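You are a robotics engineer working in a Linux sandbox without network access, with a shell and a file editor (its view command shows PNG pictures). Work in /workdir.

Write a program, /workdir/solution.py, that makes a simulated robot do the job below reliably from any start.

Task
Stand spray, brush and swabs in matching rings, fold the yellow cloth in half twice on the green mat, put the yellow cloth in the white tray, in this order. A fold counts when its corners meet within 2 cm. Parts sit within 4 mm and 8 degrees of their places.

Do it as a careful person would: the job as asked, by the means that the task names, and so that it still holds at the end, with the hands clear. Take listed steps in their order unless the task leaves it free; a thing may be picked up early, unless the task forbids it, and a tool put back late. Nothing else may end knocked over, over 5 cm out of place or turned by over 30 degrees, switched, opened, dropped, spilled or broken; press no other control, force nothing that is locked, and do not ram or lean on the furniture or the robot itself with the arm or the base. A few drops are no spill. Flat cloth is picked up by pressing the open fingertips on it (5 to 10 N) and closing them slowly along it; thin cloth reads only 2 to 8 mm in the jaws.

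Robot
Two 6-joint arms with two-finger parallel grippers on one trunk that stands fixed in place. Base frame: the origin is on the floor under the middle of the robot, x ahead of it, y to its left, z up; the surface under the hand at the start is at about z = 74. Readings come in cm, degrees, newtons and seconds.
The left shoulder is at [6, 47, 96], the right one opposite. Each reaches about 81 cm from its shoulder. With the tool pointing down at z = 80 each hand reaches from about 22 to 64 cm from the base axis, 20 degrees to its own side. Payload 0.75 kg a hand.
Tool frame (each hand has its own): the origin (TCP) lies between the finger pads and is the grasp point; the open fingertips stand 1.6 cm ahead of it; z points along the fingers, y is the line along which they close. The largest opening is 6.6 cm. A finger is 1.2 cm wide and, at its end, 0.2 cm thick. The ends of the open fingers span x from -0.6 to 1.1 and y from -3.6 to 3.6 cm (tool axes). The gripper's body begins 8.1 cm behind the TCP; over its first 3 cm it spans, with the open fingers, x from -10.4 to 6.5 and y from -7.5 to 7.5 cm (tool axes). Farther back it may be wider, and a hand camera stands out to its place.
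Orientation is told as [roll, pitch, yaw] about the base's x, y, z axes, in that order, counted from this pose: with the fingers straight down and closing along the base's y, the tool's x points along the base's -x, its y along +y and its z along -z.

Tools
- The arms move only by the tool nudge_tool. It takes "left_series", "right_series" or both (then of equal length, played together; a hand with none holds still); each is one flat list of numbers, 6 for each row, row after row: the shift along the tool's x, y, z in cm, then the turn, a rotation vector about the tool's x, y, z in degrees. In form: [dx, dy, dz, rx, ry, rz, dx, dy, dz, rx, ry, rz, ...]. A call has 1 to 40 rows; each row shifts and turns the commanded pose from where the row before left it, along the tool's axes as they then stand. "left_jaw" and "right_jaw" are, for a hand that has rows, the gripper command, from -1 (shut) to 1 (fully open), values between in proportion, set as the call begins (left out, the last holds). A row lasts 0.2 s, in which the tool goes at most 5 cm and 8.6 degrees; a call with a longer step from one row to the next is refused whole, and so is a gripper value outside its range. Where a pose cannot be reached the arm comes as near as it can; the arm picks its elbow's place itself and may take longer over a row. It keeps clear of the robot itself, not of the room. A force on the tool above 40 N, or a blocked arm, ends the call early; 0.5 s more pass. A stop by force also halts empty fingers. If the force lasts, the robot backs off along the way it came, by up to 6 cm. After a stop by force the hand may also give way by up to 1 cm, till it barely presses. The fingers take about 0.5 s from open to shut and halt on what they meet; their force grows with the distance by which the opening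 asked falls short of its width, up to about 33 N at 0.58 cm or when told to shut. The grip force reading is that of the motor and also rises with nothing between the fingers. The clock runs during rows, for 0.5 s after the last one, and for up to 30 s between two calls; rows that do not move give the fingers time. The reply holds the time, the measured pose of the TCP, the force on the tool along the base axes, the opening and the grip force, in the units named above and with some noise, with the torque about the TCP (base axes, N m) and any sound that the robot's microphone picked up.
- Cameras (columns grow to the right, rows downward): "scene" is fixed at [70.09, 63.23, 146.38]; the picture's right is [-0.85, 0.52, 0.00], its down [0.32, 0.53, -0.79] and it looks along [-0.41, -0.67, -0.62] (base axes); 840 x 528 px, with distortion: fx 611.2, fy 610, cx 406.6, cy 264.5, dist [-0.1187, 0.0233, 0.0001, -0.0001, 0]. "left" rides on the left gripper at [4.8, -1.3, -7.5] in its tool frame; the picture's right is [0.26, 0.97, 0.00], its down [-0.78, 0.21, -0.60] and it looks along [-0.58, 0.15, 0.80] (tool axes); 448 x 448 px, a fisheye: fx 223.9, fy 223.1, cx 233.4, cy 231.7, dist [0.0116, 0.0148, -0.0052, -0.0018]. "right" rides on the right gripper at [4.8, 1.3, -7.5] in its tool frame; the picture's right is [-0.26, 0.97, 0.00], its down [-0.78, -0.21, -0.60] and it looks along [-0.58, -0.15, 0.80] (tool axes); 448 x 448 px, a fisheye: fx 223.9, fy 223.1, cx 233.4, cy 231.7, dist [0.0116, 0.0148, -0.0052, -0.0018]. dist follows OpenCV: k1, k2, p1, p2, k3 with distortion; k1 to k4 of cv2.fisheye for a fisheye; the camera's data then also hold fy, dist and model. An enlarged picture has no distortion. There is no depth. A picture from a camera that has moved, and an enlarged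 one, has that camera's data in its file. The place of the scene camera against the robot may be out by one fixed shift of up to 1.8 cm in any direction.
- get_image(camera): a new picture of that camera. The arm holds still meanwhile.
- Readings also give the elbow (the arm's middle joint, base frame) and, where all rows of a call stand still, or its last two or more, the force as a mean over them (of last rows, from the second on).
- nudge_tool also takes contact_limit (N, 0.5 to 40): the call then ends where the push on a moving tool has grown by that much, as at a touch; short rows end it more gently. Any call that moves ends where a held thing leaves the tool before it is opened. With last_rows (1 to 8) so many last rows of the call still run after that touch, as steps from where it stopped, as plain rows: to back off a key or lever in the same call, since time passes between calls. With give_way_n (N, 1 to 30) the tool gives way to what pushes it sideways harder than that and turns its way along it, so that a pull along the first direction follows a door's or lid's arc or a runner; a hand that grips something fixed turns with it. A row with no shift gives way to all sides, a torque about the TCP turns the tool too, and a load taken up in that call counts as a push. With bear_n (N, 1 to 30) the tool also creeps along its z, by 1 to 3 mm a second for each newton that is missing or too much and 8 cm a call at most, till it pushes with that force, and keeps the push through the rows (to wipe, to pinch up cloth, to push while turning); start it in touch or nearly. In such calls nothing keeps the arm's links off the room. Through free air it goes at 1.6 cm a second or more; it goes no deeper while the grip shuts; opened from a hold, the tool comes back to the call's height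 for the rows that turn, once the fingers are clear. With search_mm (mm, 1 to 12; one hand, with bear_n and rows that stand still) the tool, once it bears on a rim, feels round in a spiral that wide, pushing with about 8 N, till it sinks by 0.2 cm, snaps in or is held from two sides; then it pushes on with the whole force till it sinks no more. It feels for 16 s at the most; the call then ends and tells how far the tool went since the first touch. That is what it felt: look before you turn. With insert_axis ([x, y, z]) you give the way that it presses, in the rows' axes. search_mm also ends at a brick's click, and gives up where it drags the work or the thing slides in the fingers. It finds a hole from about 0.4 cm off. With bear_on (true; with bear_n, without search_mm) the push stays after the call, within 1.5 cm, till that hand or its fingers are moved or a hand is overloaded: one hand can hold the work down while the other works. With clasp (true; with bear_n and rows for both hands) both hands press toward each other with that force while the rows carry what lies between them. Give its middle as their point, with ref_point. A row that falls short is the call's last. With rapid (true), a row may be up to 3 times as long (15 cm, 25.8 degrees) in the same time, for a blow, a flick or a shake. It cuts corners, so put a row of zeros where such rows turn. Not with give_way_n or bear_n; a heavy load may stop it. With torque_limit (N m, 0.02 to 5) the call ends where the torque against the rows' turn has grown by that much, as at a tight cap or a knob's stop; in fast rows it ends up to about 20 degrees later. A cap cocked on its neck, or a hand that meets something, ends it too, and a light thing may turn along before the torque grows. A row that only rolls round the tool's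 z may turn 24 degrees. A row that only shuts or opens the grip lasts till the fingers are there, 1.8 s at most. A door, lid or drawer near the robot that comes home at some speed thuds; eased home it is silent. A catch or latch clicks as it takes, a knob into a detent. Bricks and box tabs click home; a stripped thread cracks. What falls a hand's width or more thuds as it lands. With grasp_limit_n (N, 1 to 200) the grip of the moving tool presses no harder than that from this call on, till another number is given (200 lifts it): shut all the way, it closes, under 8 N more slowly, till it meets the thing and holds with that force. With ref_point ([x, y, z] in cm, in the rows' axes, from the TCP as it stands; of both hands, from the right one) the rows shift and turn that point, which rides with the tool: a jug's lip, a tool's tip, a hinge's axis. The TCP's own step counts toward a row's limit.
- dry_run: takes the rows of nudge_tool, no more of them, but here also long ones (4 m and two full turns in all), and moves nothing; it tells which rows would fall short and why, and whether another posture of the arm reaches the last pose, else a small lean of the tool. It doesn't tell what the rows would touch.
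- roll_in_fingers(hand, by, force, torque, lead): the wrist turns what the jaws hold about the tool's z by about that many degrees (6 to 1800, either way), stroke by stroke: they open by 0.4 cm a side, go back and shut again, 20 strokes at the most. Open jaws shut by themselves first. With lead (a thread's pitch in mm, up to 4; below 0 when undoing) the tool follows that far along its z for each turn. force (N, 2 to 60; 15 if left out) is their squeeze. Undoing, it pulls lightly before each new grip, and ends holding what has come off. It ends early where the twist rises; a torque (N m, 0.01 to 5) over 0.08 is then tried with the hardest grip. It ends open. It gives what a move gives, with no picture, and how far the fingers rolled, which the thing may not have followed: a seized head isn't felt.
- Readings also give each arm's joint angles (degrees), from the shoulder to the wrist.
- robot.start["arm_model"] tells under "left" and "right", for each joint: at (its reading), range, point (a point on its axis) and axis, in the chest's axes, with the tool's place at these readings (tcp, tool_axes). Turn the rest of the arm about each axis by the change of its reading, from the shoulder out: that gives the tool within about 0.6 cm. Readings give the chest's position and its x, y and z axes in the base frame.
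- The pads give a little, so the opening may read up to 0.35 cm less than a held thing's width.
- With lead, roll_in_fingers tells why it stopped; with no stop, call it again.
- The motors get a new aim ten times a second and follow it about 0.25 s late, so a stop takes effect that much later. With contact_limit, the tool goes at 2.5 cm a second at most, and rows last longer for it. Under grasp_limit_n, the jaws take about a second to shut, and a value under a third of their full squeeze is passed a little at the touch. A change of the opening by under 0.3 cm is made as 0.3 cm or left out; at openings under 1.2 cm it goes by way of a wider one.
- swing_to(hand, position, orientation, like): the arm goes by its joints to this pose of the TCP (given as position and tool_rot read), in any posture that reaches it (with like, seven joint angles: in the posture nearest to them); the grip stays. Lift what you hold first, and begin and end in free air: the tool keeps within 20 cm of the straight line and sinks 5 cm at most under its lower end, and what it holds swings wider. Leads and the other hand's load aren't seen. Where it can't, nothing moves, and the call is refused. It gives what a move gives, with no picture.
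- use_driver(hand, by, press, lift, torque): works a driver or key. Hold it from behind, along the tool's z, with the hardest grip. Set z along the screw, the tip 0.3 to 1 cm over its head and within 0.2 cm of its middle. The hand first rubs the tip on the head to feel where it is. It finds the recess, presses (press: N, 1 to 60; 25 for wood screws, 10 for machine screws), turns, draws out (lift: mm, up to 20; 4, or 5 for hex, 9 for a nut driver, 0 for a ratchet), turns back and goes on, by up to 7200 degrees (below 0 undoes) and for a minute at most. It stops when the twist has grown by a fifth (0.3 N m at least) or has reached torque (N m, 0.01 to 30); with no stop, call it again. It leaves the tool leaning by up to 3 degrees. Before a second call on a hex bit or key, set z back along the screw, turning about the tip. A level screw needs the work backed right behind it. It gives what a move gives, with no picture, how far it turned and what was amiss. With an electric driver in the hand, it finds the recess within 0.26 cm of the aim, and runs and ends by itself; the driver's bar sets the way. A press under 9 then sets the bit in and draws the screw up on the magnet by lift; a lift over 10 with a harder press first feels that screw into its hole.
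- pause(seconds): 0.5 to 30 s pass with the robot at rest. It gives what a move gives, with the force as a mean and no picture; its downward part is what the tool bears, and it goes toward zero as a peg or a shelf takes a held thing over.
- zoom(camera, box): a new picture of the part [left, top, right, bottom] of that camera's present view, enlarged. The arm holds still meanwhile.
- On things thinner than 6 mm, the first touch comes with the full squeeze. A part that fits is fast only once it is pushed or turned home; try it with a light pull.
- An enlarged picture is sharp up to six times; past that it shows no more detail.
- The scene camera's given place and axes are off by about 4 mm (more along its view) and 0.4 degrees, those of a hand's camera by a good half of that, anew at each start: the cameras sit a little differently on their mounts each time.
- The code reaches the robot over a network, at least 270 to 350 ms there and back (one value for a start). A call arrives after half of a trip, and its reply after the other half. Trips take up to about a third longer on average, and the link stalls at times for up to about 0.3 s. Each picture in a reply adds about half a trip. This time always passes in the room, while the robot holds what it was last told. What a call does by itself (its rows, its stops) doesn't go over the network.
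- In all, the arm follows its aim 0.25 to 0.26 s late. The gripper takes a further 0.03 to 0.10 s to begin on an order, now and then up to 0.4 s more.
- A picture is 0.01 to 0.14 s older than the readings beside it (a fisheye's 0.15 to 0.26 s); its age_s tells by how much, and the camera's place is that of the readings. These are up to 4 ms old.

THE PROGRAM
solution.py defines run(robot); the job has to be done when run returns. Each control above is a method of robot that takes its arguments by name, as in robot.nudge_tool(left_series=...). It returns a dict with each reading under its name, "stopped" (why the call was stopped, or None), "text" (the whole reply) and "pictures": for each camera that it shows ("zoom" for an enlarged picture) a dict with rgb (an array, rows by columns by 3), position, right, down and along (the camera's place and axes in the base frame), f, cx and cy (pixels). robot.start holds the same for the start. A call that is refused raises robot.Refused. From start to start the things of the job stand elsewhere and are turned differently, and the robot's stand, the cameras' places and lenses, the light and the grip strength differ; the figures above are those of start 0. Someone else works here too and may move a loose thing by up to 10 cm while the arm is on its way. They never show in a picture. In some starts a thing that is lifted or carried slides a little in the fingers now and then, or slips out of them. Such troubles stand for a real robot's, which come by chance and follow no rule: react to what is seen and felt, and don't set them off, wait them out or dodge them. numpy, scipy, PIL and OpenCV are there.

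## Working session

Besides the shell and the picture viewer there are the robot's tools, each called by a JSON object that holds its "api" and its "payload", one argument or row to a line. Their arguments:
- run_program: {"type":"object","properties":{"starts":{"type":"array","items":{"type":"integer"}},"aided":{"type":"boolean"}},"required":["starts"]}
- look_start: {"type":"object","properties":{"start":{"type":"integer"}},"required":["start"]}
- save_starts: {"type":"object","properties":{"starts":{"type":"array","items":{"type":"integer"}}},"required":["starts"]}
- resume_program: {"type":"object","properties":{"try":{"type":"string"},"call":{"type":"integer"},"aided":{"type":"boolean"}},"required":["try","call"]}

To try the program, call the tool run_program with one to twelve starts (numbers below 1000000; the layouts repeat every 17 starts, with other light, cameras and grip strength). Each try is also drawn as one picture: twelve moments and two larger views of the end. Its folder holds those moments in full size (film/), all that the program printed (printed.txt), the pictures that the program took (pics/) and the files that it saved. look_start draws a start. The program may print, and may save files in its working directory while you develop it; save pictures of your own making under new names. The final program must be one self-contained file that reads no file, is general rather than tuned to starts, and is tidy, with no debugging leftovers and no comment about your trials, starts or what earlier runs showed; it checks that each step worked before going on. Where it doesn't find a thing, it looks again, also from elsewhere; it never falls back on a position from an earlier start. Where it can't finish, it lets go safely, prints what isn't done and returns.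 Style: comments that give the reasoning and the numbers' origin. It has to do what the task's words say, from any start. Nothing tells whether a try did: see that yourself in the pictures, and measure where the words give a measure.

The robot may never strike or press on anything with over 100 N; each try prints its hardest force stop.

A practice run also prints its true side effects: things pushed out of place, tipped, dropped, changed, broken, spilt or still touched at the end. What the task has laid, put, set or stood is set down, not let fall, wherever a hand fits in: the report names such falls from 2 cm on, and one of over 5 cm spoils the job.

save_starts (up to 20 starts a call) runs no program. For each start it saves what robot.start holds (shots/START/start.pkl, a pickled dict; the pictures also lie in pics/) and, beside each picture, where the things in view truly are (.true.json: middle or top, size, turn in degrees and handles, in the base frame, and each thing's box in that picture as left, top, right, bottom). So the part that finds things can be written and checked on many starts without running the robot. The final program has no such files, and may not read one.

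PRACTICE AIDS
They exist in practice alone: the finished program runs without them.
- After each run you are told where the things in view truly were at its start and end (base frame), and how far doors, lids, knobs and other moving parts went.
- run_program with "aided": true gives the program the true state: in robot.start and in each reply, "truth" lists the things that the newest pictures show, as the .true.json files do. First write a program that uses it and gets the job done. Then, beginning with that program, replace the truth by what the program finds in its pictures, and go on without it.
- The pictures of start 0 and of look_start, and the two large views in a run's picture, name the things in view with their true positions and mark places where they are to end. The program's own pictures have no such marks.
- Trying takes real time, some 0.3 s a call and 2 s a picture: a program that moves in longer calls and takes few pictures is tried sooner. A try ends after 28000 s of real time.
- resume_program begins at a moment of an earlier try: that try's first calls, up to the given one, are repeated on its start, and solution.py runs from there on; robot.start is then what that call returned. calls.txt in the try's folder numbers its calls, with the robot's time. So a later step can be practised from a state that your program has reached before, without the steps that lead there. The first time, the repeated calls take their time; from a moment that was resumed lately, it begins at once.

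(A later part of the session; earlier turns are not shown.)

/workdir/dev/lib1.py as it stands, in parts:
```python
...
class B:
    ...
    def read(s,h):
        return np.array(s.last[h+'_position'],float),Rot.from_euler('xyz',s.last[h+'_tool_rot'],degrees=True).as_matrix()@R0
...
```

View /tmp/m.png

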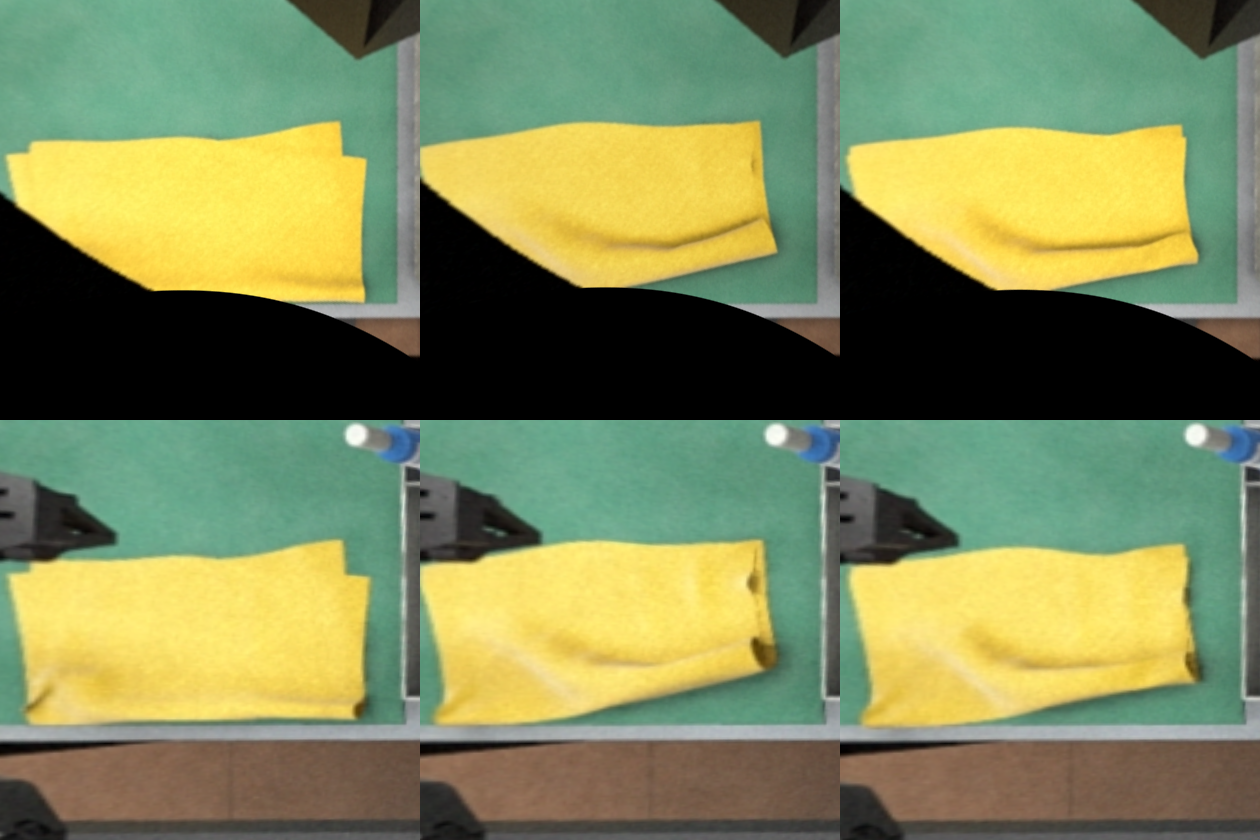

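```bash
cd /workdir; cat > dev/s11.py <<'EOF'
import glob,re,sys,numpy as np
R=[]
for r in sys.argv[1:]:
  for d in sorted(glob.glob(f'runs/{r}_start*'),key=lambda d:int(d.split('start')[1])):
    T=open(d+'/out.txt').read(); arr=lambda s:np.array(s.split(),float)
    l=[np.r_[arr(a),arr(b)] for a,b in re.findall(r'lips left \[([^\]]*)\] \[([^\]]*)\]',T)]
    r_=[np.r_[arr(a),arr(b)] for a,b in re.findall(r'lips right \[([^\]]*)\] \[([^\]]*)\]',T)]
    n=re.findall(r'NIP (\w+) \S+ (\S+) (\S+)',T); dr=re.findall(r'DRAG1.*r\[([^\]]*)\]',T)
    if len(r_)<2 or len(r_[0])<5 or not dr: continue
    nl=[x for x in n if x[0]=='left'][-1]; nr=[x for x in n if x[0]=='right'][-1]
    R.append((r_[1][4],d[5:8],d[-3:],np.r_[float(nl[2]),float(nr[2]),l[0][:2],r_[0][:2],r_[0][4],arr(dr[0]),r_[1][:2],l[1][4]]))
np.set_printoptions(precision=1,suppress=True,linewidth=200,floatmode='fixed')
R.sort(key=lambda r:r[0]); names='nipl nipr La Lb Ra Rb exc0 sa sb Ra1 Rb1 Lexc1'.split(); print(names)
for z,r,s,v in R[:12]: print(z,r,s,v)
X=np.array([r[3] for r in R]); Z=np.array([r[0] for r in R]); print(len(Z),np.percentile(Z,[10,25,50,75,90]))
print({n:float(round(np.corrcoef(X[:,k],Z)[0,1],2)) for k,n in enumerate(names)})
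for q in (0,5,25,50,75,95,100): print(q,np.percentile(X,q,axis=0))
EOF
python3 dev/s11.py 064 068 069 070 072 073 074 075 076 077 080
```

```text
['nipl', 'nipr', 'La', 'Lb', 'Ra', 'Rb', 'exc0', 'sa', 'sb', 'Ra1', 'Rb1', 'Lexc1']
-5.7 074 040 [ 0.2  0.2 -2.2 -2.4 -2.0 -5.2  2.6  2.7  4.9  0.9 -0.1 -0.8]
-5.6 080 083 [ 0.2  0.8 -2.3  1.2 -2.5 -3.7  1.5  3.0  3.2  0.7 -0.4 -0.3]
-5.4 080 081 [ 0.2  0.2 -0.9 -2.4 -0.9 -2.7  0.4  0.8  2.2 -0.2 -0.4 -0.6]
-4.4 072 027 [ 0.2  0.2 -1.9  0.6 -1.8 -2.6  1.7  2.6  2.6  1.0  0.3 -0.7]
-3.2 074 050 [ 0.2  0.8 -1.3 -2.6 -1.2 -4.0  2.2  1.8  4.0  0.7  0.0 -0.4]
-3.0 064 018 [ 0.3  0.2  0.4  0.2  0.5  4.5  1.7 -0.0 -4.0 -1.6 -0.2  0.1]
-2.7 075 056 [ 0.2  0.3 -0.9 -2.3 -1.0 -2.1  1.8  1.0  1.8 -0.1 -0.3 -0.7]
-2.6 073 040 [ 0.2  0.3 -2.0 -2.5 -2.1 -4.7  2.2  2.2  4.5  0.4  0.1 -0.7]
-2.1 075 053 [ 0.3  0.2 -2.1 -2.4 -2.1 -5.6  4.3  2.1  5.2  0.2 -0.4 -0.7]
-2.0 075 057 [ 0.2  0.2 -2.0 -2.7 -2.0 -5.5  4.4  2.0  5.1  0.4 -0.1 -0.7]
-1.8 064 015 [ 0.2  0.3 -0.9  0.0 -0.8  0.0  0.1  1.2  0.0  0.4  0.1 -0.2]
-1.8 073 050 [ 0.3  0.8 -1.2 -2.6 -1.3 -2.7  1.4  1.2  2.7 -0.1 -0.1 -0.6]
77 [-2.3 -1.0 -0.6 -0.4 -0.2]
{'nipl': 0.14, 'nipr': -0.3, 'La': 0.45, 'Lb': -0.26, 'Ra': 0.44, 'Rb': 0.22, 'exc0': 0.01, 'sa': -0.54, 'sb': -0.19, 'Ra1': -0.28, 'Rb1': 0.22, 'Lexc1': 0.16}
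0 [ 0.2  0.2 -2.3 -5.8 -2.5 -5.6 -0.1 -0.6 -4.0 -1.6 -0.8 -1.7]
5 [ 0.2  0.2 -2.0 -5.5 -2.0 -4.8  0.2 -0.2  0.0 -0.2 -0.4 -0.8]
25 [ 0.2  0.2 -0.9 -2.8 -0.9 -2.7  1.8  0.5  2.2 -0.1 -0.3 -0.6]
50 [ 0.2  0.2 -0.8 -2.7 -0.8 -2.6  2.2  0.8  2.5  0.1 -0.1 -0.4]
75 [ 0.3  0.3 -0.7 -2.5 -0.6 -2.5  2.4  1.0  2.7  0.2  0.1 -0.2]
95 [0.3 0.8 0.4 0.0 0.5 0.1 2.8 2.3 4.5 0.7 0.6 0.0]
100 [0.8 0.9 0.6 1.2 0.8 4.5 4.4 3.0 5.2 1.0 1.0 0.2]
```

```bash
cd /workdir/src; wc -l *.py; cat a_base.py dbg.py b_rig.py
```

```text
   183 a_base.py
   261 b_rig.py
   110 c_mat.py
   294 d_solids.py
    61 dbg.py
   158 e_bench.py
   296 f_items.py
   313 g_cloth.py
   399 h_fold.py
   191 x_all.py
    24 x_drop.py
    29 x_even.py
    23 x_look.py
    29 x_nip.py
    35 x_shear.py
   156 x_swing.py
    19 x_tilt.py
    29 x_tmp.py
    16 x_undo.py
    13 z_cloth.py
    12 z_items.py
    31 z_main.py
  2682 total
import copy
import re
from itertools import product

import cv2
import numpy as np
from scipy.spatial import cKDTree
from scipy.spatial.transform import Rotation

# Lengths are in cm and angles in degrees throughout. A pose is a pair (point, 3 x 3 axes).
UP = np.array([0.0, 0.0, 1.0])
FINGERS_DOWN = np.diag([-1.0, 1.0, -1.0])   # the tool's axes at roll = pitch = yaw = 0
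TABLE = 74.0                                # the world's heights are counted from the table top
MAT_TOP, MAT_SIZE = TABLE + 0.2, 41.6       # measured on the mat
MAT_COLOUR = np.array([0.65, 1.0, 0.8])     # its red, green and blue in neutral light


class Trouble(Exception):
    """A step could not be finished; the message says which."""


# ---------------------------------------------------------------- geometry

def unit(v):
    return v / (np.linalg.norm(v, axis=-1, keepdims=True) + 1e-12)


def length(v):
    return np.linalg.norm(v, axis=-1)


def turn(vector):
    return Rotation.from_rotvec(vector, degrees=True).as_matrix()


def turn_vector(matrix):
    return Rotation.from_matrix(matrix).as_rotvec(degrees=True)


def turn_between(a, b):
    """The shortest turn that takes direction a to direction b."""
    return turn(unit(np.cross(a, b)) * np.degrees(np.arccos(np.clip(unit(a) @ unit(b), -1, 1))))


def across(axis, toward):
    """The direction square to an axis that lies nearest to another direction."""
    return unit(toward - (toward @ axis) * axis)


def heading(angle):
    return np.array([np.cos(np.radians(angle)), np.sin(np.radians(angle)), 0.0])


def bearing(v):
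    return np.degrees(np.arctan2(v[1], v[0]))


def wrap(angle):
    return (angle + 180) % 360 - 180


def at_height(point, z):
    return np.array([point[0], point[1], z], float)


def tool_axes(yaw, lean=0.0, toward=None):
    """Fingers down, turned by yaw, their tips then leant toward a bearing (the yaw if none is given)."""
    toward = yaw if toward is None else toward
    return turn(heading(toward - 90) * lean) @ turn(UP * yaw) @ FINGERS_DOWN


def blend(a, b, share):
    """The pose that lies a share of the way from pose a to pose b."""
    return a[0] + share * (b[0] - a[0]), turn(share * turn_vector(b[1] @ a[1].T)) @ a[1]


# ---------------------------------------------------------------- cameras

class View:
    """A picture with its camera model. `blocked` marks pixels that show the camera's own hand."""

    def __init__(self, picture, gains=None):
        self.rgb = picture["rgb"] if gains is None else np.clip(picture["rgb"] * gains + 0.5, 0, 255).astype(np.uint8)
        self.eye = np.array(picture["position"], float)
        axes = np.array([picture["right"], picture["down"], picture["along"]], float).T
        self.axes = Rotation.from_matrix(axes).as_matrix()
        self.f = np.array([picture["f"], picture.get("fy", picture["f"])], float)
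        self.centre = np.array([picture["cx"], picture["cy"]], float)
        self.fisheye = picture.get("model") == "fisheye"
        self.dist = np.array(picture.get("dist", [0.0] * 5), float)
        self.size = np.array(self.rgb.shape[1::-1])
        self.blocked = np.zeros(self.rgb.shape[:2], np.uint8)
        self.smooth = cv2.GaussianBlur(self.rgb.astype(np.float32), (0, 0), 0.7)

    def moved(self, shift, rotation, about):
        view = copy.copy(self)
        view.eye = about + rotation @ (self.eye - about) + shift
        view.axes = rotation @ self.axes
        return view

    def _stretch(self, r):
        """The lens model's radial factor (OpenCV's; the tangential terms are under 0.1 px)."""
        k, r2 = self.dist, r * r
        if self.fisheye:
            return 1 + r2 * (k[0] + r2 * (k[1] + r2 * (k[2] + r2 * k[3])))
        return 1 + r2 * (k[0] + r2 * k[1])

    def project(self, points):
        local = (np.asarray(points) - self.eye) @ self.axes
        side = length(local[..., :2]) + 1e-9
        angle = np.arctan2(side, local[..., 2])
        # Angles far outside the field of view are capped, where the lens polynomial would fold back.
        r = np.minimum(angle, 1.6) if self.fisheye else np.tan(np.minimum(angle, 1.0))
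        return local[..., :2] * (r * self._stretch(r) / side)[..., None] * self.f + self.centre

    def rays(self, pixels):
        xy = (np.asarray(pixels, float) - self.centre) / self.f
        r = seen = length(xy) + 1e-9
        for _ in range(8):
            r = seen / self._stretch(r)
        angle = r if self.fisheye else np.arctan(r)
        local = np.concatenate([xy * (np.sin(angle) / seen)[..., None], np.cos(angle)[..., None]], -1)
        return local @ self.axes.T

    def on_level(self, pixels, z):
        rays = self.rays(pixels)
        return self.eye + rays * ((z - self.eye[2]) / np.minimum(rays[..., 2], -1e-3))[..., None]

    def sample(self, image, pixels):
        """Bilinear samples of an image, of this picture's size, at pixels of any shape."""
        flat = np.asarray(pixels, np.float32).reshape(-1, 2)
        # remap wants a map of under 32767 pixels a side, so the list is folded into rows.
        rows = np.resize(flat, (len(flat) // 256 + 1, 256, 2)) if len(flat) else np.zeros((1, 256, 2), np.float32)
        values = cv2.remap(np.asarray(image, np.float32), rows[..., 0], rows[..., 1], cv2.INTER_LINEAR)
        return values.reshape(rows.shape[0] * 256, -1)[:len(flat)].reshape(pixels.shape[:-1] + image.shape[2:])

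    def shows(self, points):
        pixels = self.project(points)
        inside = ((pixels > 3) & (pixels < self.size - 4)).all(-1)
        column, row = np.moveaxis(np.clip(pixels, 0, self.size - 1).astype(int), -1, 0)
        return inside & (self.blocked[row, column] == 0)

    def block(self, points, margin=0):
        """Mark the convex hull of some points as hidden, on a copy of the mask."""
        hull = cv2.convexHull(np.clip(self.project(points), -3000, 3000).astype(np.int32))
        self.blocked = cv2.fillConvexPoly(self.blocked.copy(), hull, 1)
        if margin:
            cv2.polylines(self.blocked, [hull], True, 1, 2 * int(margin))

    def colours(self, points):
        """The colours seen at some points, with the grain smoothed."""
        return self.sample(self.smooth, self.project(points))


def hsv(rgb):
    values = np.asarray(rgb, np.float32).reshape(-1, 1, 3) / 255
    return np.moveaxis((cv2.cvtColor(values, cv2.COLOR_RGB2HSV) if len(values) else values).reshape(rgb.shape), -1, 0)


def white_balance(rgb):
    """Gains that halve a camera's colour cast, going by the mat; None if that hardly shows in the picture.

    Taking out the whole cast would tint the cloth where it is overexposed.
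    """
    colours = rgb[rgb[..., 1] > 80].astype(float)
    ratios = colours / colours[:, 1:2]
    # Under a cast, red against green is 0.55 to 0.77 on the mat and 0.88 or more on the table.
    ratios = ratios[(ratios[:, 0] < 0.82) & (ratios[:, 2] < 0.95)]
    return np.sqrt(MAT_COLOUR / np.median(ratios, 0)) if len(ratios) > 3000 else None


def is_green(rgb):
    """The mat has hue 137 to 162 and saturation 0.3 to 0.45; the table's saturation is under 0.18."""
    hue, saturation, value = hsv(rgb)
    return (hue > 115) & (hue < 180) & (saturation > 0.22) & (value > 0.22)


def is_yellow(rgb):
    """The cloth has hue 42 to 61 and saturation 0.45 to 0.76; wood lies under hue 38."""
    hue, saturation, value = hsv(rgb)
    return (hue > 38) & (hue < 75) & (saturation > 0.3) & (value > 0.4)


import os as _os, re as _re, pickle as _pickle
from PIL import Image as _Image
np.set_printoptions(precision=2, suppress=True, linewidth=200)
_m = _re.findall(r'start(\d+)', _os.getcwd())
START = int(_m[0]) if _m else -1
VAR = START // 17
class _Log:
    def __init__(s): s.f = open('out.txt', 'w') if _m else None; s.calls = []; s.n = 0; s.pics = []; s.truth = {}; s.clock = 0; s.ims = []
    def wrap(s, robot):
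        log = s
        class W:
            def __getattr__(w, k):
                a = getattr(robot, k)
                if k in ('start', 'Refused'): return a
                def f(**kw):
                    r = a(**kw); log.n += 1; log.clock = r.get('clock', log.clock); log.see(r); return r
                return f
        s.see(robot.start); return W()
    def see(s, r):
        for t in r.get('truth') or []: s.truth[t['name'] + ('_top' if 'top' in t else '')] = t
    def call(s, rig, aims, reply, options):
        s.calls.append(dict(n=s.n, opt=dict(options), stopped=reply['stopped'], clock=reply['clock'], **{h.name: dict(aim=h.aim, read=h.read, joints=reply[h.name + '_joint angles'], slack=h.slack, moved=h in aims, gap=h.opening, F=reply[h.name + '_wrist_force']) for h in rig.hands}))
        extra = [l for l in reply['text'].split('\n') if l and not _re.match('(clock|left_|right_|chest|left joints|right joints|truth)', l)]
        extra = [l for l in extra if "stops so far" not in l]
        if extra or reply["stopped"]: P('   text:', reply['stopped'], extra)
    def picture(s, rig, hand, view):
        s.pics.append(dict(n=s.n, cam=hand.name if hand else 'scene', off=(hand.shift, hand.rotation, hand.read[0]) if hand else rig.scene_error, pose=hand.pose if hand else None, gap=hand.opening if hand else None))
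    drawing = False
    def edges(s, view, points, seen, good, first):
        if first: s.e = []
        s.e.append((view, points, seen, good))
    def draw(s, H):
        s.cov = np.linalg.inv(H)
        if not s.drawing: return
        last = s.e[-len(s.e) // 7:]
        for view in {id(e[0]): e[0] for e in last}.values():
            U = np.concatenate([view.project(e[1]) for e in last if e[0] is view]); S = np.concatenate([e[2] for e in last if e[0] is view]); G = np.concatenate([e[3] for e in last if e[0] is view])
            if not S.any(): continue
            a = np.maximum(U[S].min(0) - 15, 0).astype(int); b = np.minimum(U[S].max(0) + 15, view.size).astype(int); z = 300 / max(b - a)
            m = cv2.resize(view.rgb[a[1]:b[1], a[0]:b[0]], None, fx=z, fy=z, interpolation=cv2.INTER_CUBIC)
            for u, sn, g in zip(U, S, G): cv2.circle(m, tuple(((u - a + .5) * z).astype(int).tolist()), 1, (0, 255, 0) if g else (255, 0, 255) if sn else (255, 255, 0), -1)
            s.k = getattr(s, 'k', 0) + 1; cv2.putText(m, str(s.n), (2, 12), 0, .45, (255, 255, 0)); s.image(m, '%03d' % s.k)
    def keep(s, tag, *views, **extra):
        if _m: _pickle.dump(dict(views=[{k: v for k, v in w.__dict__.items() if k != 'smooth'} for w in views], truth=s.truth.get('yellow cloth'), **extra), open(f'keep_{s.n:03d}_{tag}.pkl', 'wb'))
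    def save(s):
        _pickle.dump(dict(calls=s.calls, pics=s.pics), open('log.pkl', 'wb'))
    def image(s, m, tag=''):
        if _m: _Image.fromarray(m).save(f'dbg_{s.n:03d}_{tag}.png')
        else: s.ims.append(m)
LOG = _Log()
def P(*a): print(f'#{LOG.n} t={LOG.clock:.0f}', *a, file=LOG.f, flush=True)
def SHOW(tag, *hands):
    for h in hands:
        p, R = h.pose; P(tag, h.name[0], p, Rotation.from_matrix(R @ FINGERS_DOWN).as_euler('xyz', degrees=True).round(1), 'gap', h.opening, 'lag', h.aim[0] - h.read[0], 'F', LOG.calls[-1][h.name]['F'])
def TRUE(name):
    t = LOG.truth.get(name); return None if t is None else (t.get('own_corners') or (t.get('centre'), t.get('tilt')))

def SHOWMISS(poses):
    P('  miss', *[x for h, p in poses.items() for x in (h.name[0], p[0] - h.pose[0], turn_vector(p[1] @ h.pose[1].T).round(1))])
NAMES = dict(spray='screen spray', brush='dust brush', swabs='swab tube')

# ---------------------------------------------------------------- the robot

FULL_OPENING = 6.6
TIP = 1.6            # the fingertips stand this far ahead of the TCP
# Friction lets each joint rest anywhere within so many degrees of its aim (measured with small steps).
DEAD_BAND = np.array([0.14, 1.05, 0.42, 0.12, 0.23, 0.12])
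# How far the joints' zero marks (degrees) and the arm's base (cm) may be off, and how well one look places the hand.
OFFSET_SPREAD = np.array([1, 1, 1, 3, 3, 3, 0.5, 0.5, 0.5])
LOOK_SPREAD = np.repeat([0.25, 0.7], 3)
SAG = 0.033          # degrees that the shoulder hangs lower for each further cm of reach (measured)


def finger_corners(opening, side):
    """Corners of one finger in the tool frame: a wedge that widens from its tip to 5.2 by 2.7 cm."""
    levels = ((TIP, 0.6, 0.0, 0.3), (-3.5, 2.7, 0.0, 2.7), (-8.1, 2.3, 0.0, 2.7))
    return np.array([[x, side * (opening / 2 + y), z]
                     for z, half, *faces in levels for x in (-half, half) for y in faces])


class Hand:
    """One hand: its readings, its arm's geometry, and how far it truly lies from where it is read.

    Most of that error comes from the joints' zero marks, which are off by a few degrees. These offsets are
    learnt from what the hand's camera sees. The rest is kept as it is from one look to the next.
    """

    def __init__(self, name, start):
        self.name = name
        self.side = 1 if name == "left" else -1
        model = start["arm_model"][name]
        chain = np.array([model["point"][k] for k in (1, 3, 5)] + [model["tcp"]], float)
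        self.shoulder = start["chest position"] + chain[0] @ start["chest axes"]
        self.upper_arm, self.forearm, self.wrist_to_tcp = length(np.diff(chain, axis=0))
        self.offsets, self.rest = np.zeros(9), np.zeros(6)   # of six joints and the arm's base; a shift and a turn
        self.knowledge, self.evidence = np.diag(OFFSET_SPREAD ** -2), np.zeros(9)   # their normal equations
        self.slack = np.zeros(6)   # where each joint's aim lies in its dead band
        self.first_posture = list(start[name + "_joint angles"])
        self.note(start)
        self.anchor()

    def note(self, reply):
        angles = Rotation.from_euler("xyz", reply[self.name + "_tool_rot"], degrees=True)
        self.read = np.array(reply[self.name + "_position"], float), angles.as_matrix() @ FINGERS_DOWN
        self.opening = reply[self.name + "_finger_gap"]
        self.correct()

    def influence(self, read):
        return np.c_[self.jacobian(read), np.eye(6, 3)]

    def error(self, read):
        """The shift, and the turn about the TCP, from a read pose to the true one."""
        error = self.influence(read) @ self.offsets + self.rest
        return error[:3], turn(error[3:])

    def correct(self, shift=np.zeros(3), rotation=np.eye(3), learn=False):
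        """Move the true pose. With `learn`, all of it has been measured, and it tells about the joints."""
        influence, known = self.influence(self.read), self.error(self.read)
        self.shift, self.rotation = known[0] + shift, rotation @ known[1]
        self.pose = self.read[0] + self.shift, self.rotation @ self.read[1]
        error = np.r_[self.shift, turn_vector(self.rotation)]
        if learn:
            weighted = influence.T / LOOK_SPREAD ** 2
            self.knowledge, self.evidence = self.knowledge + weighted @ influence, self.evidence + weighted @ error
            self.offsets = np.linalg.solve(self.knowledge, self.evidence)
        self.rest = error - influence @ self.offsets

    def as_read(self, pose):
        shift, rotation = self.shift, self.rotation
        for _ in range(2):
            shift, rotation = self.error((pose[0] - shift, rotation.T @ pose[1]))
        return pose[0] - shift, rotation.T @ pose[1]

    def elbow_and_wrist(self, read):
        wrist = read[0] - self.wrist_to_tcp * read[1][:, 2]
        span = wrist - self.shoulder
        along = (length(span) + (self.upper_arm ** 2 - self.forearm ** 2) / length(span)) / 2
        rise = np.sqrt(max(self.upper_arm ** 2 - along ** 2, 4.0))
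        return self.shoulder + along * unit(span) + rise * across(unit(span), UP), wrist

    def spans(self, elbow, wrist, spare):
        """Whether the arm has so many cm of its length left. The shoulder's range ends 8.8 degrees above level."""
        return (length(wrist - self.shoulder) < self.upper_arm + self.forearm - spare
                and unit(elbow - self.shoulder)[2] > np.sin(np.radians(10)))

    def within_reach(self, pose, pivot=np.zeros(3)):
        """A pose, leant about a point of the tool away from the shoulder as far as reach asks for."""
        point, hinge = pose[0] + pose[1] @ pivot, heading(bearing(pose[0] - self.shoulder) - 90)
        for lean in range(60):
            axes = turn(hinge * lean) @ pose[1]
            leant = point - axes @ pivot, axes
            if self.spans(*self.elbow_and_wrist(self.as_read(leant)), 2.0):
                break
        return leant

    def reaches(self, pose):
        """Whether the arm takes a pose with something to spare at each of its limits."""
        read = self.as_read(pose)
        elbow, wrist = self.elbow_and_wrist(read)
        _, closing, fingers = read[1].T
        # The last joint's turn, counted on from that of an upright tool so that it doesn't wrap round.
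        upright, hinge = wrap(bearing(wrist - self.shoulder) - bearing(closing) + 90), np.cross(wrist - elbow, fingers)
        roll = upright + wrap(np.degrees(np.arctan2(np.cross(hinge, closing) @ fingers, hinge @ closing)) - upright)
        # That joint ends at 175 degrees. A wrist that is straight, or bent the other way, spins the forearm.
        return (self.spans(elbow, wrist, 1.2) and abs(roll) < 169
                and unit(wrist - elbow) @ fingers < np.cos(np.radians(20))
                and unit(hinge) @ unit(np.cross(UP, wrist - self.shoulder)) > np.cos(np.radians(120)))

    def jacobian(self, read):
        """How the tool shifts and turns for one degree of each of the six joints."""
        elbow, wrist = self.elbow_and_wrist(read)
        hinge, forearm, tool = unit(np.cross(UP, wrist - self.shoulder)), unit(wrist - elbow), read[1][:, 2]
        axes = np.array([UP, hinge, hinge, forearm, unit(np.cross(forearm, tool)), tool])
        pivots = np.array([self.shoulder, self.shoulder, elbow, wrist, wrist, wrist])
        return np.c_[np.radians(np.cross(axes, read[0] - pivots)), axes].T

    def joint_steps(self, start, end):
        """The joints' steps between two near poses (damped, for a stretched arm)."""
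        jacobian = self.jacobian(end)
        step = np.r_[end[0] - start[0], turn_vector(end[1] @ start[1].T)]
        return np.linalg.solve(jacobian.T @ jacobian + 1e-4 * np.eye(6), jacobian.T @ step)

    def aim_for(self, read):
        """The command under which the arm, with its present slack, rests at a pose."""
        lag = self.slack.copy()
        lag[1] -= SAG * (length((read[0] - self.shoulder)[:2]) - 30)
        step = self.jacobian(read) @ lag
        return read[0] + step[:3], turn(step[3:]) @ read[1]

    def lead(self, start, end):
        """The command for a short step: each joint that has to move is aimed across its dead band first."""
        # The factor lets a step of a tenth of the band ask for all of it, yet ignores the readings' noise.
        self.slack = np.clip(self.slack + 20 * self.joint_steps(start, end), -DEAD_BAND, DEAD_BAND)
        return self.aim_for(end)

    def anchor(self):
        """Count further steps from where the hand has got to."""
        self.goal, self.aim = self.read, self.aim_for(self.read)


def steps_between(starts, ends, step, angle):
    """Several hands' moves, cut into as many equal steps as the longest needs."""
    count = max(max(length(b[0] - a[0]) / step, length(turn_vector(b[1] @ a[1].T)) / angle, 1)
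                for a, b in zip(starts, ends))
    count = int(np.ceil(count))
    return [[blend(a, b, (k + 1) / count) for a, b in zip(starts, ends)] for k in range(count)]


class Rig:
    """The robot's controls, in true poses."""

    def __init__(self, robot):
        self.robot = robot
        self.left, self.right = self.hands = Hand("left", robot.start), Hand("right", robot.start)
        self.scene_error = np.zeros(3), np.eye(3)
        self.gains = {}   # each camera's white balance

    def play(self, hands, stages, jaws=None, hold=0, **options):
        """Lead the commanded poses through stages (one pose a hand). Returns why it was stopped, or None."""
        aims = [[hand.aim for hand in hands]]
        for stage in stages:
            aims += steps_between(aims[-1], stage, 4.9, 8.4)   # the limits of a row
        aims += aims[-1:] * hold
        rows = np.array([[np.r_[(b[0] - a[0]) @ a[1], turn_vector(a[1].T @ b[1])] for a, b in zip(*pair)]
                         for pair in zip(aims, aims[1:])]).round(4)
        for hand, opening in (jaws or {}).items():
            options[hand.name + "_jaw"] = float(np.clip(2 * opening / FULL_OPENING - 1, -1, 1))
        for first in range(0, len(rows), 40):
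            series = {hand.name + "_series": rows[first:first + 40, k].ravel().tolist() for k, hand in enumerate(hands)}
            reply = self.robot.nudge_tool(**series, **options)
            for hand in self.hands:
                hand.note(reply)
            # A row that is out of reach is the call's last, and a stop makes the measured pose the commanded one.
            short = re.search(r"as far as the arm can: row (\d+)", reply["text"])
            for hand, aim in zip(hands, aims[min(first + (int(short[1]) if short else 40), len(rows))]):
                hand.aim = aim
                if reply["stopped"]:
                    hand.goal, hand.aim, hand.slack = hand.read, hand.read, np.zeros(6)
            LOG.call(self, hands, reply, options)  # dbg
            if short or reply["stopped"]:
                break
        return reply["stopped"]

    def move(self, paths, step=3.0, pressing=False, **options):
        """Take hands through lists of true poses, `step` cm to a row of 0.2 s.

        With `pressing`, what a hand falls short is kept as a push, and the next move goes on from the goal.
        """
        hands = list(paths)
        last, stages = [hand.goal for hand in hands], []
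        for poses in zip(*paths.values()):
            for reads in steps_between(last, [hand.as_read(pose) for hand, pose in zip(hands, poses)], step, 6.5):
                stages.append([hand.lead(a, b) for hand, a, b in zip(hands, last, reads)])
                last = reads
        for hand, goal in zip(hands, last):
            hand.goal = goal
        stopped = self.play(hands, stages, **options)
        if not (pressing or stopped):
            for hand in hands:
                hand.anchor()
        return stopped

    def stay(self, hands, rows, **options):
        return self.play(hands, [[hand.aim for hand in hands]], hold=rows - 1, **options)

    def push(self, shifts, rows, **options):
        """Shift the commands of hands that touch something, so that they keep their push."""
        self.play(list(shifts), [[(hand.aim[0] + shift * (k + 1) / rows, hand.aim[1]) for hand, shift in shifts.items()]
                                 for k in range(rows)], **options)

    def ease(self, hands):
        """Take a push back without moving."""
        for hand in hands:
            hand.goal = hand.read
        self.move({hand: [hand.pose] for hand in hands}, hold=1)

    def unwind(self, hand, pose):
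        """Go to a pose by the joints, into the posture of the start: for an arm that has run into its limits."""
        point, axes = hand.as_read(pose)
        angles = Rotation.from_matrix(axes @ FINGERS_DOWN).as_euler("xyz", degrees=True)
        hand.note(self.robot.swing_to(hand=hand.name, position=point.tolist(), orientation=angles.tolist(),
                                      like=hand.first_posture))
        hand.goal, hand.aim, hand.slack = hand.read, hand.read, np.zeros(6)

    def look(self, hand=None, box=None):
        """A picture from a hand's camera or the scene camera, whole or enlarged, in its true place."""
        camera = hand.name if hand else "scene"
        if box is None:
            picture = self.robot.get_image(camera=camera)["pictures"][camera]
        else:
            picture = self.robot.zoom(camera=camera, box=box)["pictures"]["zoom"]
        if self.gains.get(camera) is None:
            self.gains[camera] = white_balance(picture["rgb"])
        view = View(picture, self.gains[camera])
        LOG.picture(self, hand, view)  # dbg
        if hand is None:
            return view.moved(*self.scene_error, view.eye)
        view = view.moved(hand.shift, hand.rotation, hand.read[0])
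        point, axes = hand.pose
        for side in (1, -1):
            corners = finger_corners(hand.opening, side)
            # Points along all chords, since a fisheye bends the finger's edges.
            chords = corners[:, None, None] + np.linspace(0, 1, 5)[:, None] * (corners - corners[:, None])[:, :, None]
            chords = chords.reshape(-1, 3)
            view.block(point + chords[chords[:, 2] > -6] @ axes.T, margin=0.02 * view.f[0])
        if view.fisheye:
            pixels = np.dstack(np.meshgrid(*map(np.arange, view.size)))
            # The lens shows 61 degrees to each side, and the gripper's body fills what looks backward.
            rays = view.rays(pixels)
            view.blocked |= (rays @ view.axes[:, 2] < np.cos(np.radians(61))) | (rays @ axes[:, 2] < 0.1)
        return view

    def enlarge(self, hand, whole, points, margin):
        """An enlarged picture of some points, with a margin in cm; `whole` is the camera's present view."""
        pixels = whole.project(points)
        middle = (pixels.min(0) + pixels.max(0)) / 2
        half = np.ptp(pixels, axis=0) / 2 + margin * whole.f / length(np.mean(points, 0) - whole.eye)
        half = whole.size * np.clip((half / whole.size).max(), 1 / 12, 1 / 3)   # sharp up to six times
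        middle = np.clip(middle, half, whole.size - half)
        return self.look(hand, [int(x) for x in np.r_[middle - half, middle + half]])
```

```bash
cd /workdir/src; cat f_items.py
```

```text
# ---------------------------------------------------------------- standing an item in its ring

PAD = np.array([0.0, 0.0, 0.6])   # the middle of the pads' flat ends, in the tool frame
CAMERA = np.array([4.8, 1.3, -7.5])   # the right hand's, in the tool frame
SQUEEZE = 25                      # newtons: firm, and under the full 33 that could dent a thin tube


class Stander:
    """Takes one item with the right hand and stands it in its ring."""

    def __init__(self, bench, item):
        self.bench, self.rig, self.hand, self.item = bench, bench.rig, bench.right, item
        self.held = None     # foot and axis in the tool frame
        self.origin = None   # where its foot stood
        self.tried = []      # the yaws of earlier grips

    def run(self):
        for _ in range(6):
            if not self.find() or (self.pick() and self.insert() and self.is_home()):
                self.bench.filled.append(self.item)
                return
            self.put_back()
        raise Trouble(f"the {self.item.name} could not be stood in the ring")

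    def find(self):
        """Look for the item. Returns False if it turns out to stand in its ring."""
        for views in self.bench.overviews(self.bench.beyond_tray()):
            if self.bench.see_tray(views):
                self.bench.see_items(views)
                if self.item in self.bench.places:
                    return True
                if self.is_home():
                    return False
        raise Trouble(f"the {self.item.name} or the tray was not found")

    def grip_pose(self, foot, axes):
        return foot + UP * self.item.grip - axes @ PAD, axes

    def plan_grip(self, foot):
        """The axes and opening that leave most room round the upright item, and a free view of it.

        The tool leans 25 degrees or more in the plane of its pads: that gives reach, keeps the pads along
        the item, lifts the housing over its top and shows its foot to the camera.
        """
        hand, others, radial = self.hand, self.bench.obstacles(self.item), bearing(foot - self.hand.shoulder)
        best, near = (-np.inf,), cKDTree(others)
        for yaw in radial + np.arange(-70, 71, 7):
            for lean in range(25, 55, 3):
                pose = self.grip_pose(foot, tool_axes(yaw, lean))
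                if not (hand.reaches(pose) and hand.reaches(raised(pose, 8))):
                    continue
                sight = near.query(np.linspace(pose[0] + pose[1] @ CAMERA, foot, 20))[0].min()
                repeats = sum(abs(yaw - earlier) < 15 for earlier in self.tried)
                liking = 0.4 * min(sight, 1.5) - 0.5 * repeats - 0.004 * abs(yaw - radial) - 0.015 * lean
                for play in (1.1, 0.8, 0.5):
                    opening = 2 * (self.item.radius + play)
                    room = min(clearance(p, opening, others) for p in (pose, backed(pose, 2), backed(pose, 5)))
                    mark = liking + min(room, 1.2) + 3 * min(room - 0.7, 0) + 0.6 * play   # the hand is 0.5 cm unsure
                    if mark > best[0]:
                        best = mark, yaw, pose[1], opening
                        P_ = np.round([room, yaw, lean, play, sight], 1)  # dbg
        if len(best) == 1:
            raise Trouble(f"the {self.item.name} is out of reach")
        P('plan', self.item.name, P_)  # dbg
        self.tried.append(best[1])
        return best[2:]

    def pick(self):
        """Close in on the item with a fresh look before each step, since it may have been moved."""
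        hand, rig, item = self.hand, self.rig, self.item
        foot = self.bench.places[item][0]
        axes, opening = self.plan_grip(foot)
        self.bench.travel({hand: backed(self.grip_pose(foot, axes), 9)}, jaws={hand: opening})
        for back, reach in ((3.0, 1.2), (0.0, 0.6), (0.0, 0.6)):
            view = rig.look(hand)
            for solid in self.bench.solids(item):
                if length((solid.mean(0) - view.eye)[:2]) < length((foot - view.eye)[:2]):   # it stands in front
                    view.block(solid, margin=0.02 * view.f[0])
            foot, _, fit = fit_item([view], item, foot, UP, (0.8, 0.8, 0.4), 0.5, reach)
            P('see', item.name, foot, round(fit, 2), TRUE(NAMES[item.name]))  # dbg
            if fit < GOOD_FIT:
                return self.withdraw(opening)
            pose = backed(self.grip_pose(foot, axes), back)
            if length(pose[0] - hand.pose[0]) > 1:
                rig.move({hand: [pose]}, step=1.5, hold=1)
            elif length(pose[0] - hand.pose[0]) > 0.4:
                # A short step gets lost in the joints' friction; coming down anew lands within 1 mm.
                rig.move({hand: [backed(pose, 2), pose]}, step=1.0, hold=1)
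        self.held, self.origin = self.in_hand(foot, UP), at_height(foot, TABLE)
        rig.stay([hand], 4, jaws={hand: 0}, grasp_limit_n=SQUEEZE)
        SHOW('gripped', hand)  # dbg
        # The pads give, so the opening reads up to 0.35 cm under the item's width.
        return -0.5 < hand.opening - 2 * item.radius < 0.3 or self.withdraw(opening)

    def holding(self):
        """Also if it has slid down to its narrow top."""
        return self.held is not None and self.hand.opening > 1.0

    def withdraw(self, opening):
        """Open and back out along the fingers, the way they came. Returns False, for a step that failed."""
        self.rig.stay([self.hand], 4, jaws={self.hand: opening})
        pose, self.held = self.hand.pose, None
        self.rig.move({self.hand: [raised(backed(pose, 2), 1), raised(backed(pose, 8), 2)]}, step=1.2)
        return False

    def in_hand(self, foot, axis):
        point, axes = self.hand.pose
        return (foot - point) @ axes, axis @ axes

    def in_world(self, pose=None):
        point, axes = pose or self.hand.pose
        return point + axes @ self.held[0], axes @ self.held[1]

    def leeway(self):
        """How far the held item could slide down before its top leaves the pads."""
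        return self.item.height - (PAD - self.held[0]) @ self.held[1]

    def see_held(self):
        """Measure how the item sits in the fingers now; it may have slid or turned. Tells whether that worked."""
        def best_fit(view, foot, axis, moves, reach):
            """It can only slide along itself and turn in the plane of the pads; the camera may sit 0.6 cm aside.

            Gloss and a label can feign a lean of some degrees, so a turn must fit clearly better to count.
            """
            fits, closing = [], hand.pose[1][:, 1]
            for turned, slid, aside in moves:
                leant = turn(closing * (turned or 0)) @ axis
                guess = foot + axis * item.grip - leant * (item.grip + slid) + closing * aside
                *place, fit = fit_item([view], item, guess, leant, [0.4] * 3, 0.3 if turned is None else 5, reach)
                fits.append((fit - 0.15 * (turned is not None), place))
                if fits[-1][0] > 0.8:
                    break
            P('  fits', np.round([f[0] for f in fits[:6]], 2), len(fits))  # dbg
            return max(fits, key=lambda marked: marked[0])

        hand, item, view = self.hand, self.item, self.rig.look(self.hand)
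        fit, (foot, axis) = best_fit(view, *self.in_world(), product([None], [0], (0, 0.4, -0.4)), 0.8)
        if fit < 0.8:
            # Its ring has its colour, and can hide its foot or pass for it. From higher up the two show apart.
            self.rig.move({hand: [raised(hand.pose, max(TABLE + 12 - self.in_world()[0][2], 0))]}, hold=2)
            view = self.rig.look(hand)
            view.block(tube(self.bench.tray.ring(item), UP, item.rim + 0.4, 0, RING_HEIGHT))
            slides = 0, 1, -1, *np.arange(2, self.leeway() + 1)
            moves = product((None, 0, -10, 10, -20, 20), slides, (0.3, -0.3))
            fit, (foot, axis) = best_fit(view, *self.in_world(), moves, 0.8)
            P('RAISED')  # dbg
        close = self.rig.enlarge(hand, view, [foot, foot + axis * item.grip], item.radius + 0.4)
        fit, (foot, axis) = best_fit(close, foot, axis, product((None, 0), [0], [0]), 0.4)
        new = self.in_hand(foot, axis); P('held', item.name, round(fit, 2), 'change', new[0] - self.held[0], np.degrees(new[1] - self.held[1]), TRUE(NAMES[item.name]))  # dbg
        if fit > GOOD_FIT:
            self.held = self.in_hand(foot, axis)
        return fit > GOOD_FIT

    def upright_pose(self, foot, yaw):
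        """The pose, at about that yaw, in which the held item stands upright with its foot at a place."""
        axes = tool_axes(yaw, np.degrees(np.arctan2(-self.held[1][0], -self.held[1][2])))
        axes = turn_between(axes @ self.held[1], UP) @ axes
        return foot - axes @ self.held[0], axes

    def plan_release(self, foot):
        """The yaw that leaves most room to stand the held item at a place, open the fingers and leave."""
        hand, item = self.hand, self.item
        others, radial = self.bench.obstacles(item), bearing(foot - hand.shoulder)
        others = others[length((others - foot)[:, :2]) > item.rim + 0.1]

        LOG.room = {}  # dbg
        def mark(yaw):
            pose = self.upright_pose(foot, yaw)
            if not (hand.reaches(pose) and hand.reaches(raised(pose, 9))):
                return -np.inf
            room = min(clearance(p, 2 * item.radius + 1.4, others) for p in (pose, raised(pose, 3), backed(pose, 3)))
            LOG.room[round(yaw)] = round(room, 1)  # dbg
            return min(room, 2.5) - 0.01 * abs(yaw - radial)

        return max(radial + np.arange(-70, 71, 5), key=mark)

    def carry(self, place):
        """Bring the item over a place, round the other things rather than over them. Tells if it is still held."""
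        hand, item = self.hand, self.item
        self.yaw, others = self.plan_release(place), self.bench.obstacles(item)
        aside, now = unit(np.cross(UP, place - hand.pose[0])), self.in_world()[0][2] - TABLE

        def way(height, detour):
            """Far from the shoulder the arm may not lift it higher than 7 cm; then it climbs on the way."""
            start = raised(hand.pose, height - now)
            start = start if hand.reaches(start) else raised(hand.pose, 7 - now)
            end = self.upright_pose(at_height(place, TABLE + height), self.yaw)
            return [(point + aside * detour * np.sin(np.pi * share), axes)
                    for share in np.linspace(0, 1, 13) for point, axes in [blend(start, end, share)]]

        def free_ways():
            # It may slide down in the fingers as far as its top, and should knock nothing over even then.
            for slide in (self.leeway(), 1.5, 0):
                near = cKDTree(np.concatenate([others + UP * slid for slid in np.linspace(0, slide, 4)]))
                for height, detour in product(np.arange(7, 18, 1.5), (0, 3, -3, 6, -6, 9, -9)):
                    poses = way(height, detour)
                    if all(near.query(item.surface(*self.in_world(pose)))[0].min() > 1.2
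                           and clearance(pose, hand.opening, others) > 1.2 and hand.reaches(pose) for pose in poses[1:]):
                        P('carry', slide, height, detour, round(self.yaw), 'room', LOG.room.get(round(self.yaw)))  # dbg
                        yield poses

        self.rig.move({hand: next(free_ways(), None) or way(13, 0)}, step=1.8, hold=1)
        return self.holding()

    def put_back(self):
        """Stand the item where it was taken from, if it is still in the fingers."""
        if self.holding() and self.carry(self.origin):
            P('PUT BACK')  # dbg
            # The last of the way is felt, at 0.3 cm a row: all of its leeway, if it isn't known how the item sits.
            height = 1.5 if self.see_held() else 1.5 + self.leeway()
            self.lower(self.origin, [height], 0.8)
            self.rig.stay([self.hand], int(height / 0.3) + 5, bear_n=3, insert_axis=(-UP @ self.hand.pose[1]).tolist())
            self.rig.ease([self.hand])
            self.withdraw(2 * self.item.radius + 1.4)

    def see_ring(self):
        """The foot of the held item's ring, or None. The whole tray places it within 1 mm, a close look finer."""
        def unblocked(view):
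            view.block(self.item.surface(*self.in_world()), margin=0.01 * view.f[0])
            return view

        views = [unblocked(self.rig.look(self.hand))]
        if not self.bench.see_tray(views):
            return None
        ring = self.bench.tray.ring(self.item)
        close = self.rig.enlarge(self.hand, views[0], [ring, ring + UP * RING_HEIGHT], self.item.rim + 0.6)
        x, fit = fit_edges([unblocked(close)], lambda x, view: self.item.ring_outline(ring + x, view.eye),
                           (0.15, 0.15, 0.05), 0.3)
        P('  ring', ring, x, round(fit, 2))  # dbg
        return ring + x if fit > GOOD_FIT else ring

    def lower(self, foot, heights, step, **options):
        """Take the upright item's foot through some heights over a place; returns how far it stays above."""
        self.rig.move({self.hand: [self.upright_pose(foot + UP * h, self.yaw) for h in heights]},
                      step=step, hold=1, **options)
        return self.in_world()[0][2] - foot[2] - heights[-1]

    def insert(self):
        """Lower the item into its ring and let go.

        The ring leaves 0.75 mm of play, and the bevel of the item's foot finds it from 2 mm off. The hand's
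        camera sees both, so its own error drops out. A foot that lands on the rim stays behind its aim; it
        is lifted, measured again and tried beside.
        """
        bench, item = self.bench, self.item
        self.carry(bench.tray.ring(item))
        for offset in [np.zeros(3)] * 2 + [heading(angle) * 0.17 for angle in (0, 180, 90, 270, 45, 225)]:
            if not (self.holding() and (self.see_held() or self.see_held())):
                return False
            ring = self.see_ring()
            if ring is None:
                # The tray has been moved: look from higher up, and go there.
                self.lower(self.in_world()[0], [TABLE + 13.5 - self.in_world()[0][2]], 1.8)
                if bench.see_tray([self.rig.look(self.hand), self.rig.look()]):
                    self.carry(bench.tray.ring(item))
                continue
            self.lower(ring + offset, [max(self.in_world()[0][2] - ring[2], RING_HEIGHT + 2), RING_HEIGHT + 1.2], 0.8)
            ring = self.see_ring()
            if ring is None:
                continue
            behind = self.lower(ring + offset, [RING_HEIGHT + 0.7, RING_HEIGHT - 0.7], 0.25, pressing=True)
            P('ENTER', item.name, offset[:2], self.in_world()[0] - ring, LOG.calls[-1]['right']['F'])  # dbg
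            if behind < 0.45 and self.lower(ring, [1.2], 0.4, pressing=True) < 0.6:
                # If it sits high in the fingers, these stop over the rim and it slides down the last millimetres.
                tips = self.hand.pose[0] + finger_corners(self.hand.opening, 1) @ self.hand.pose[1].T
                lowest = max(RING_HEIGHT + 0.15 + self.in_world()[0][2] - tips[:, 2].min(), -0.2)
                behind = self.lower(ring, [lowest], 0.4, pressing=True)
                P('HOME', self.in_world()[0] - ring, LOG.calls[-1]['right']['F'])  # dbg
                if behind + lowest < 1.2:
                    self.rig.ease([self.hand])
                    self.withdraw(2 * item.radius + 1.4)
                    return True
            self.lower(ring, [RING_HEIGHT + 2.4], 0.6)
        return False

    def shows_over_ring(self, aside):
        """Whether the item shows over its ring from one side. From 30 degrees above, the ring can't pass for it."""
        bench, hand, item = self.bench, self.hand, self.item
        ring, (colour, height) = bench.tray.ring(item), item.telltale
        yaw = bearing(ring - hand.shoulder) + aside
        bench.travel({hand: (at_height(ring, TABLE + 12) - heading(yaw) * 14, tool_axes(yaw, 20))},
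                     jaws={hand: FULL_OPENING})
        views = [bench.locate(hand)]
        bench.see_tray(views)
        # A patch on its front, wide enough for what is left of the hand's error.
        front = bench.tray.ring(item) - heading(yaw) * item.radius + UP * height
        patch = np.array([front + heading(yaw + 90) * side + UP * rise
                          for side in np.linspace(-1, 1, 5) for rise in (-0.5, 0, 0.5)])
        share = coloured(views, colour, patch).mean()
        P('RESULT', self.item.name, round(share, 2), TRUE(NAMES[self.item.name]), TRUE('white tray'))  # dbg
        return share > 0.25   # an item in its ring mostly fills 0.6 of it and more

    def is_home(self):
        """Something behind the ring can feign the item from one side, so two looks of three must agree."""
        first, second = self.shows_over_ring(0), self.shows_over_ring(-25)
        return first if first == second else self.shows_over_ring(20)
```

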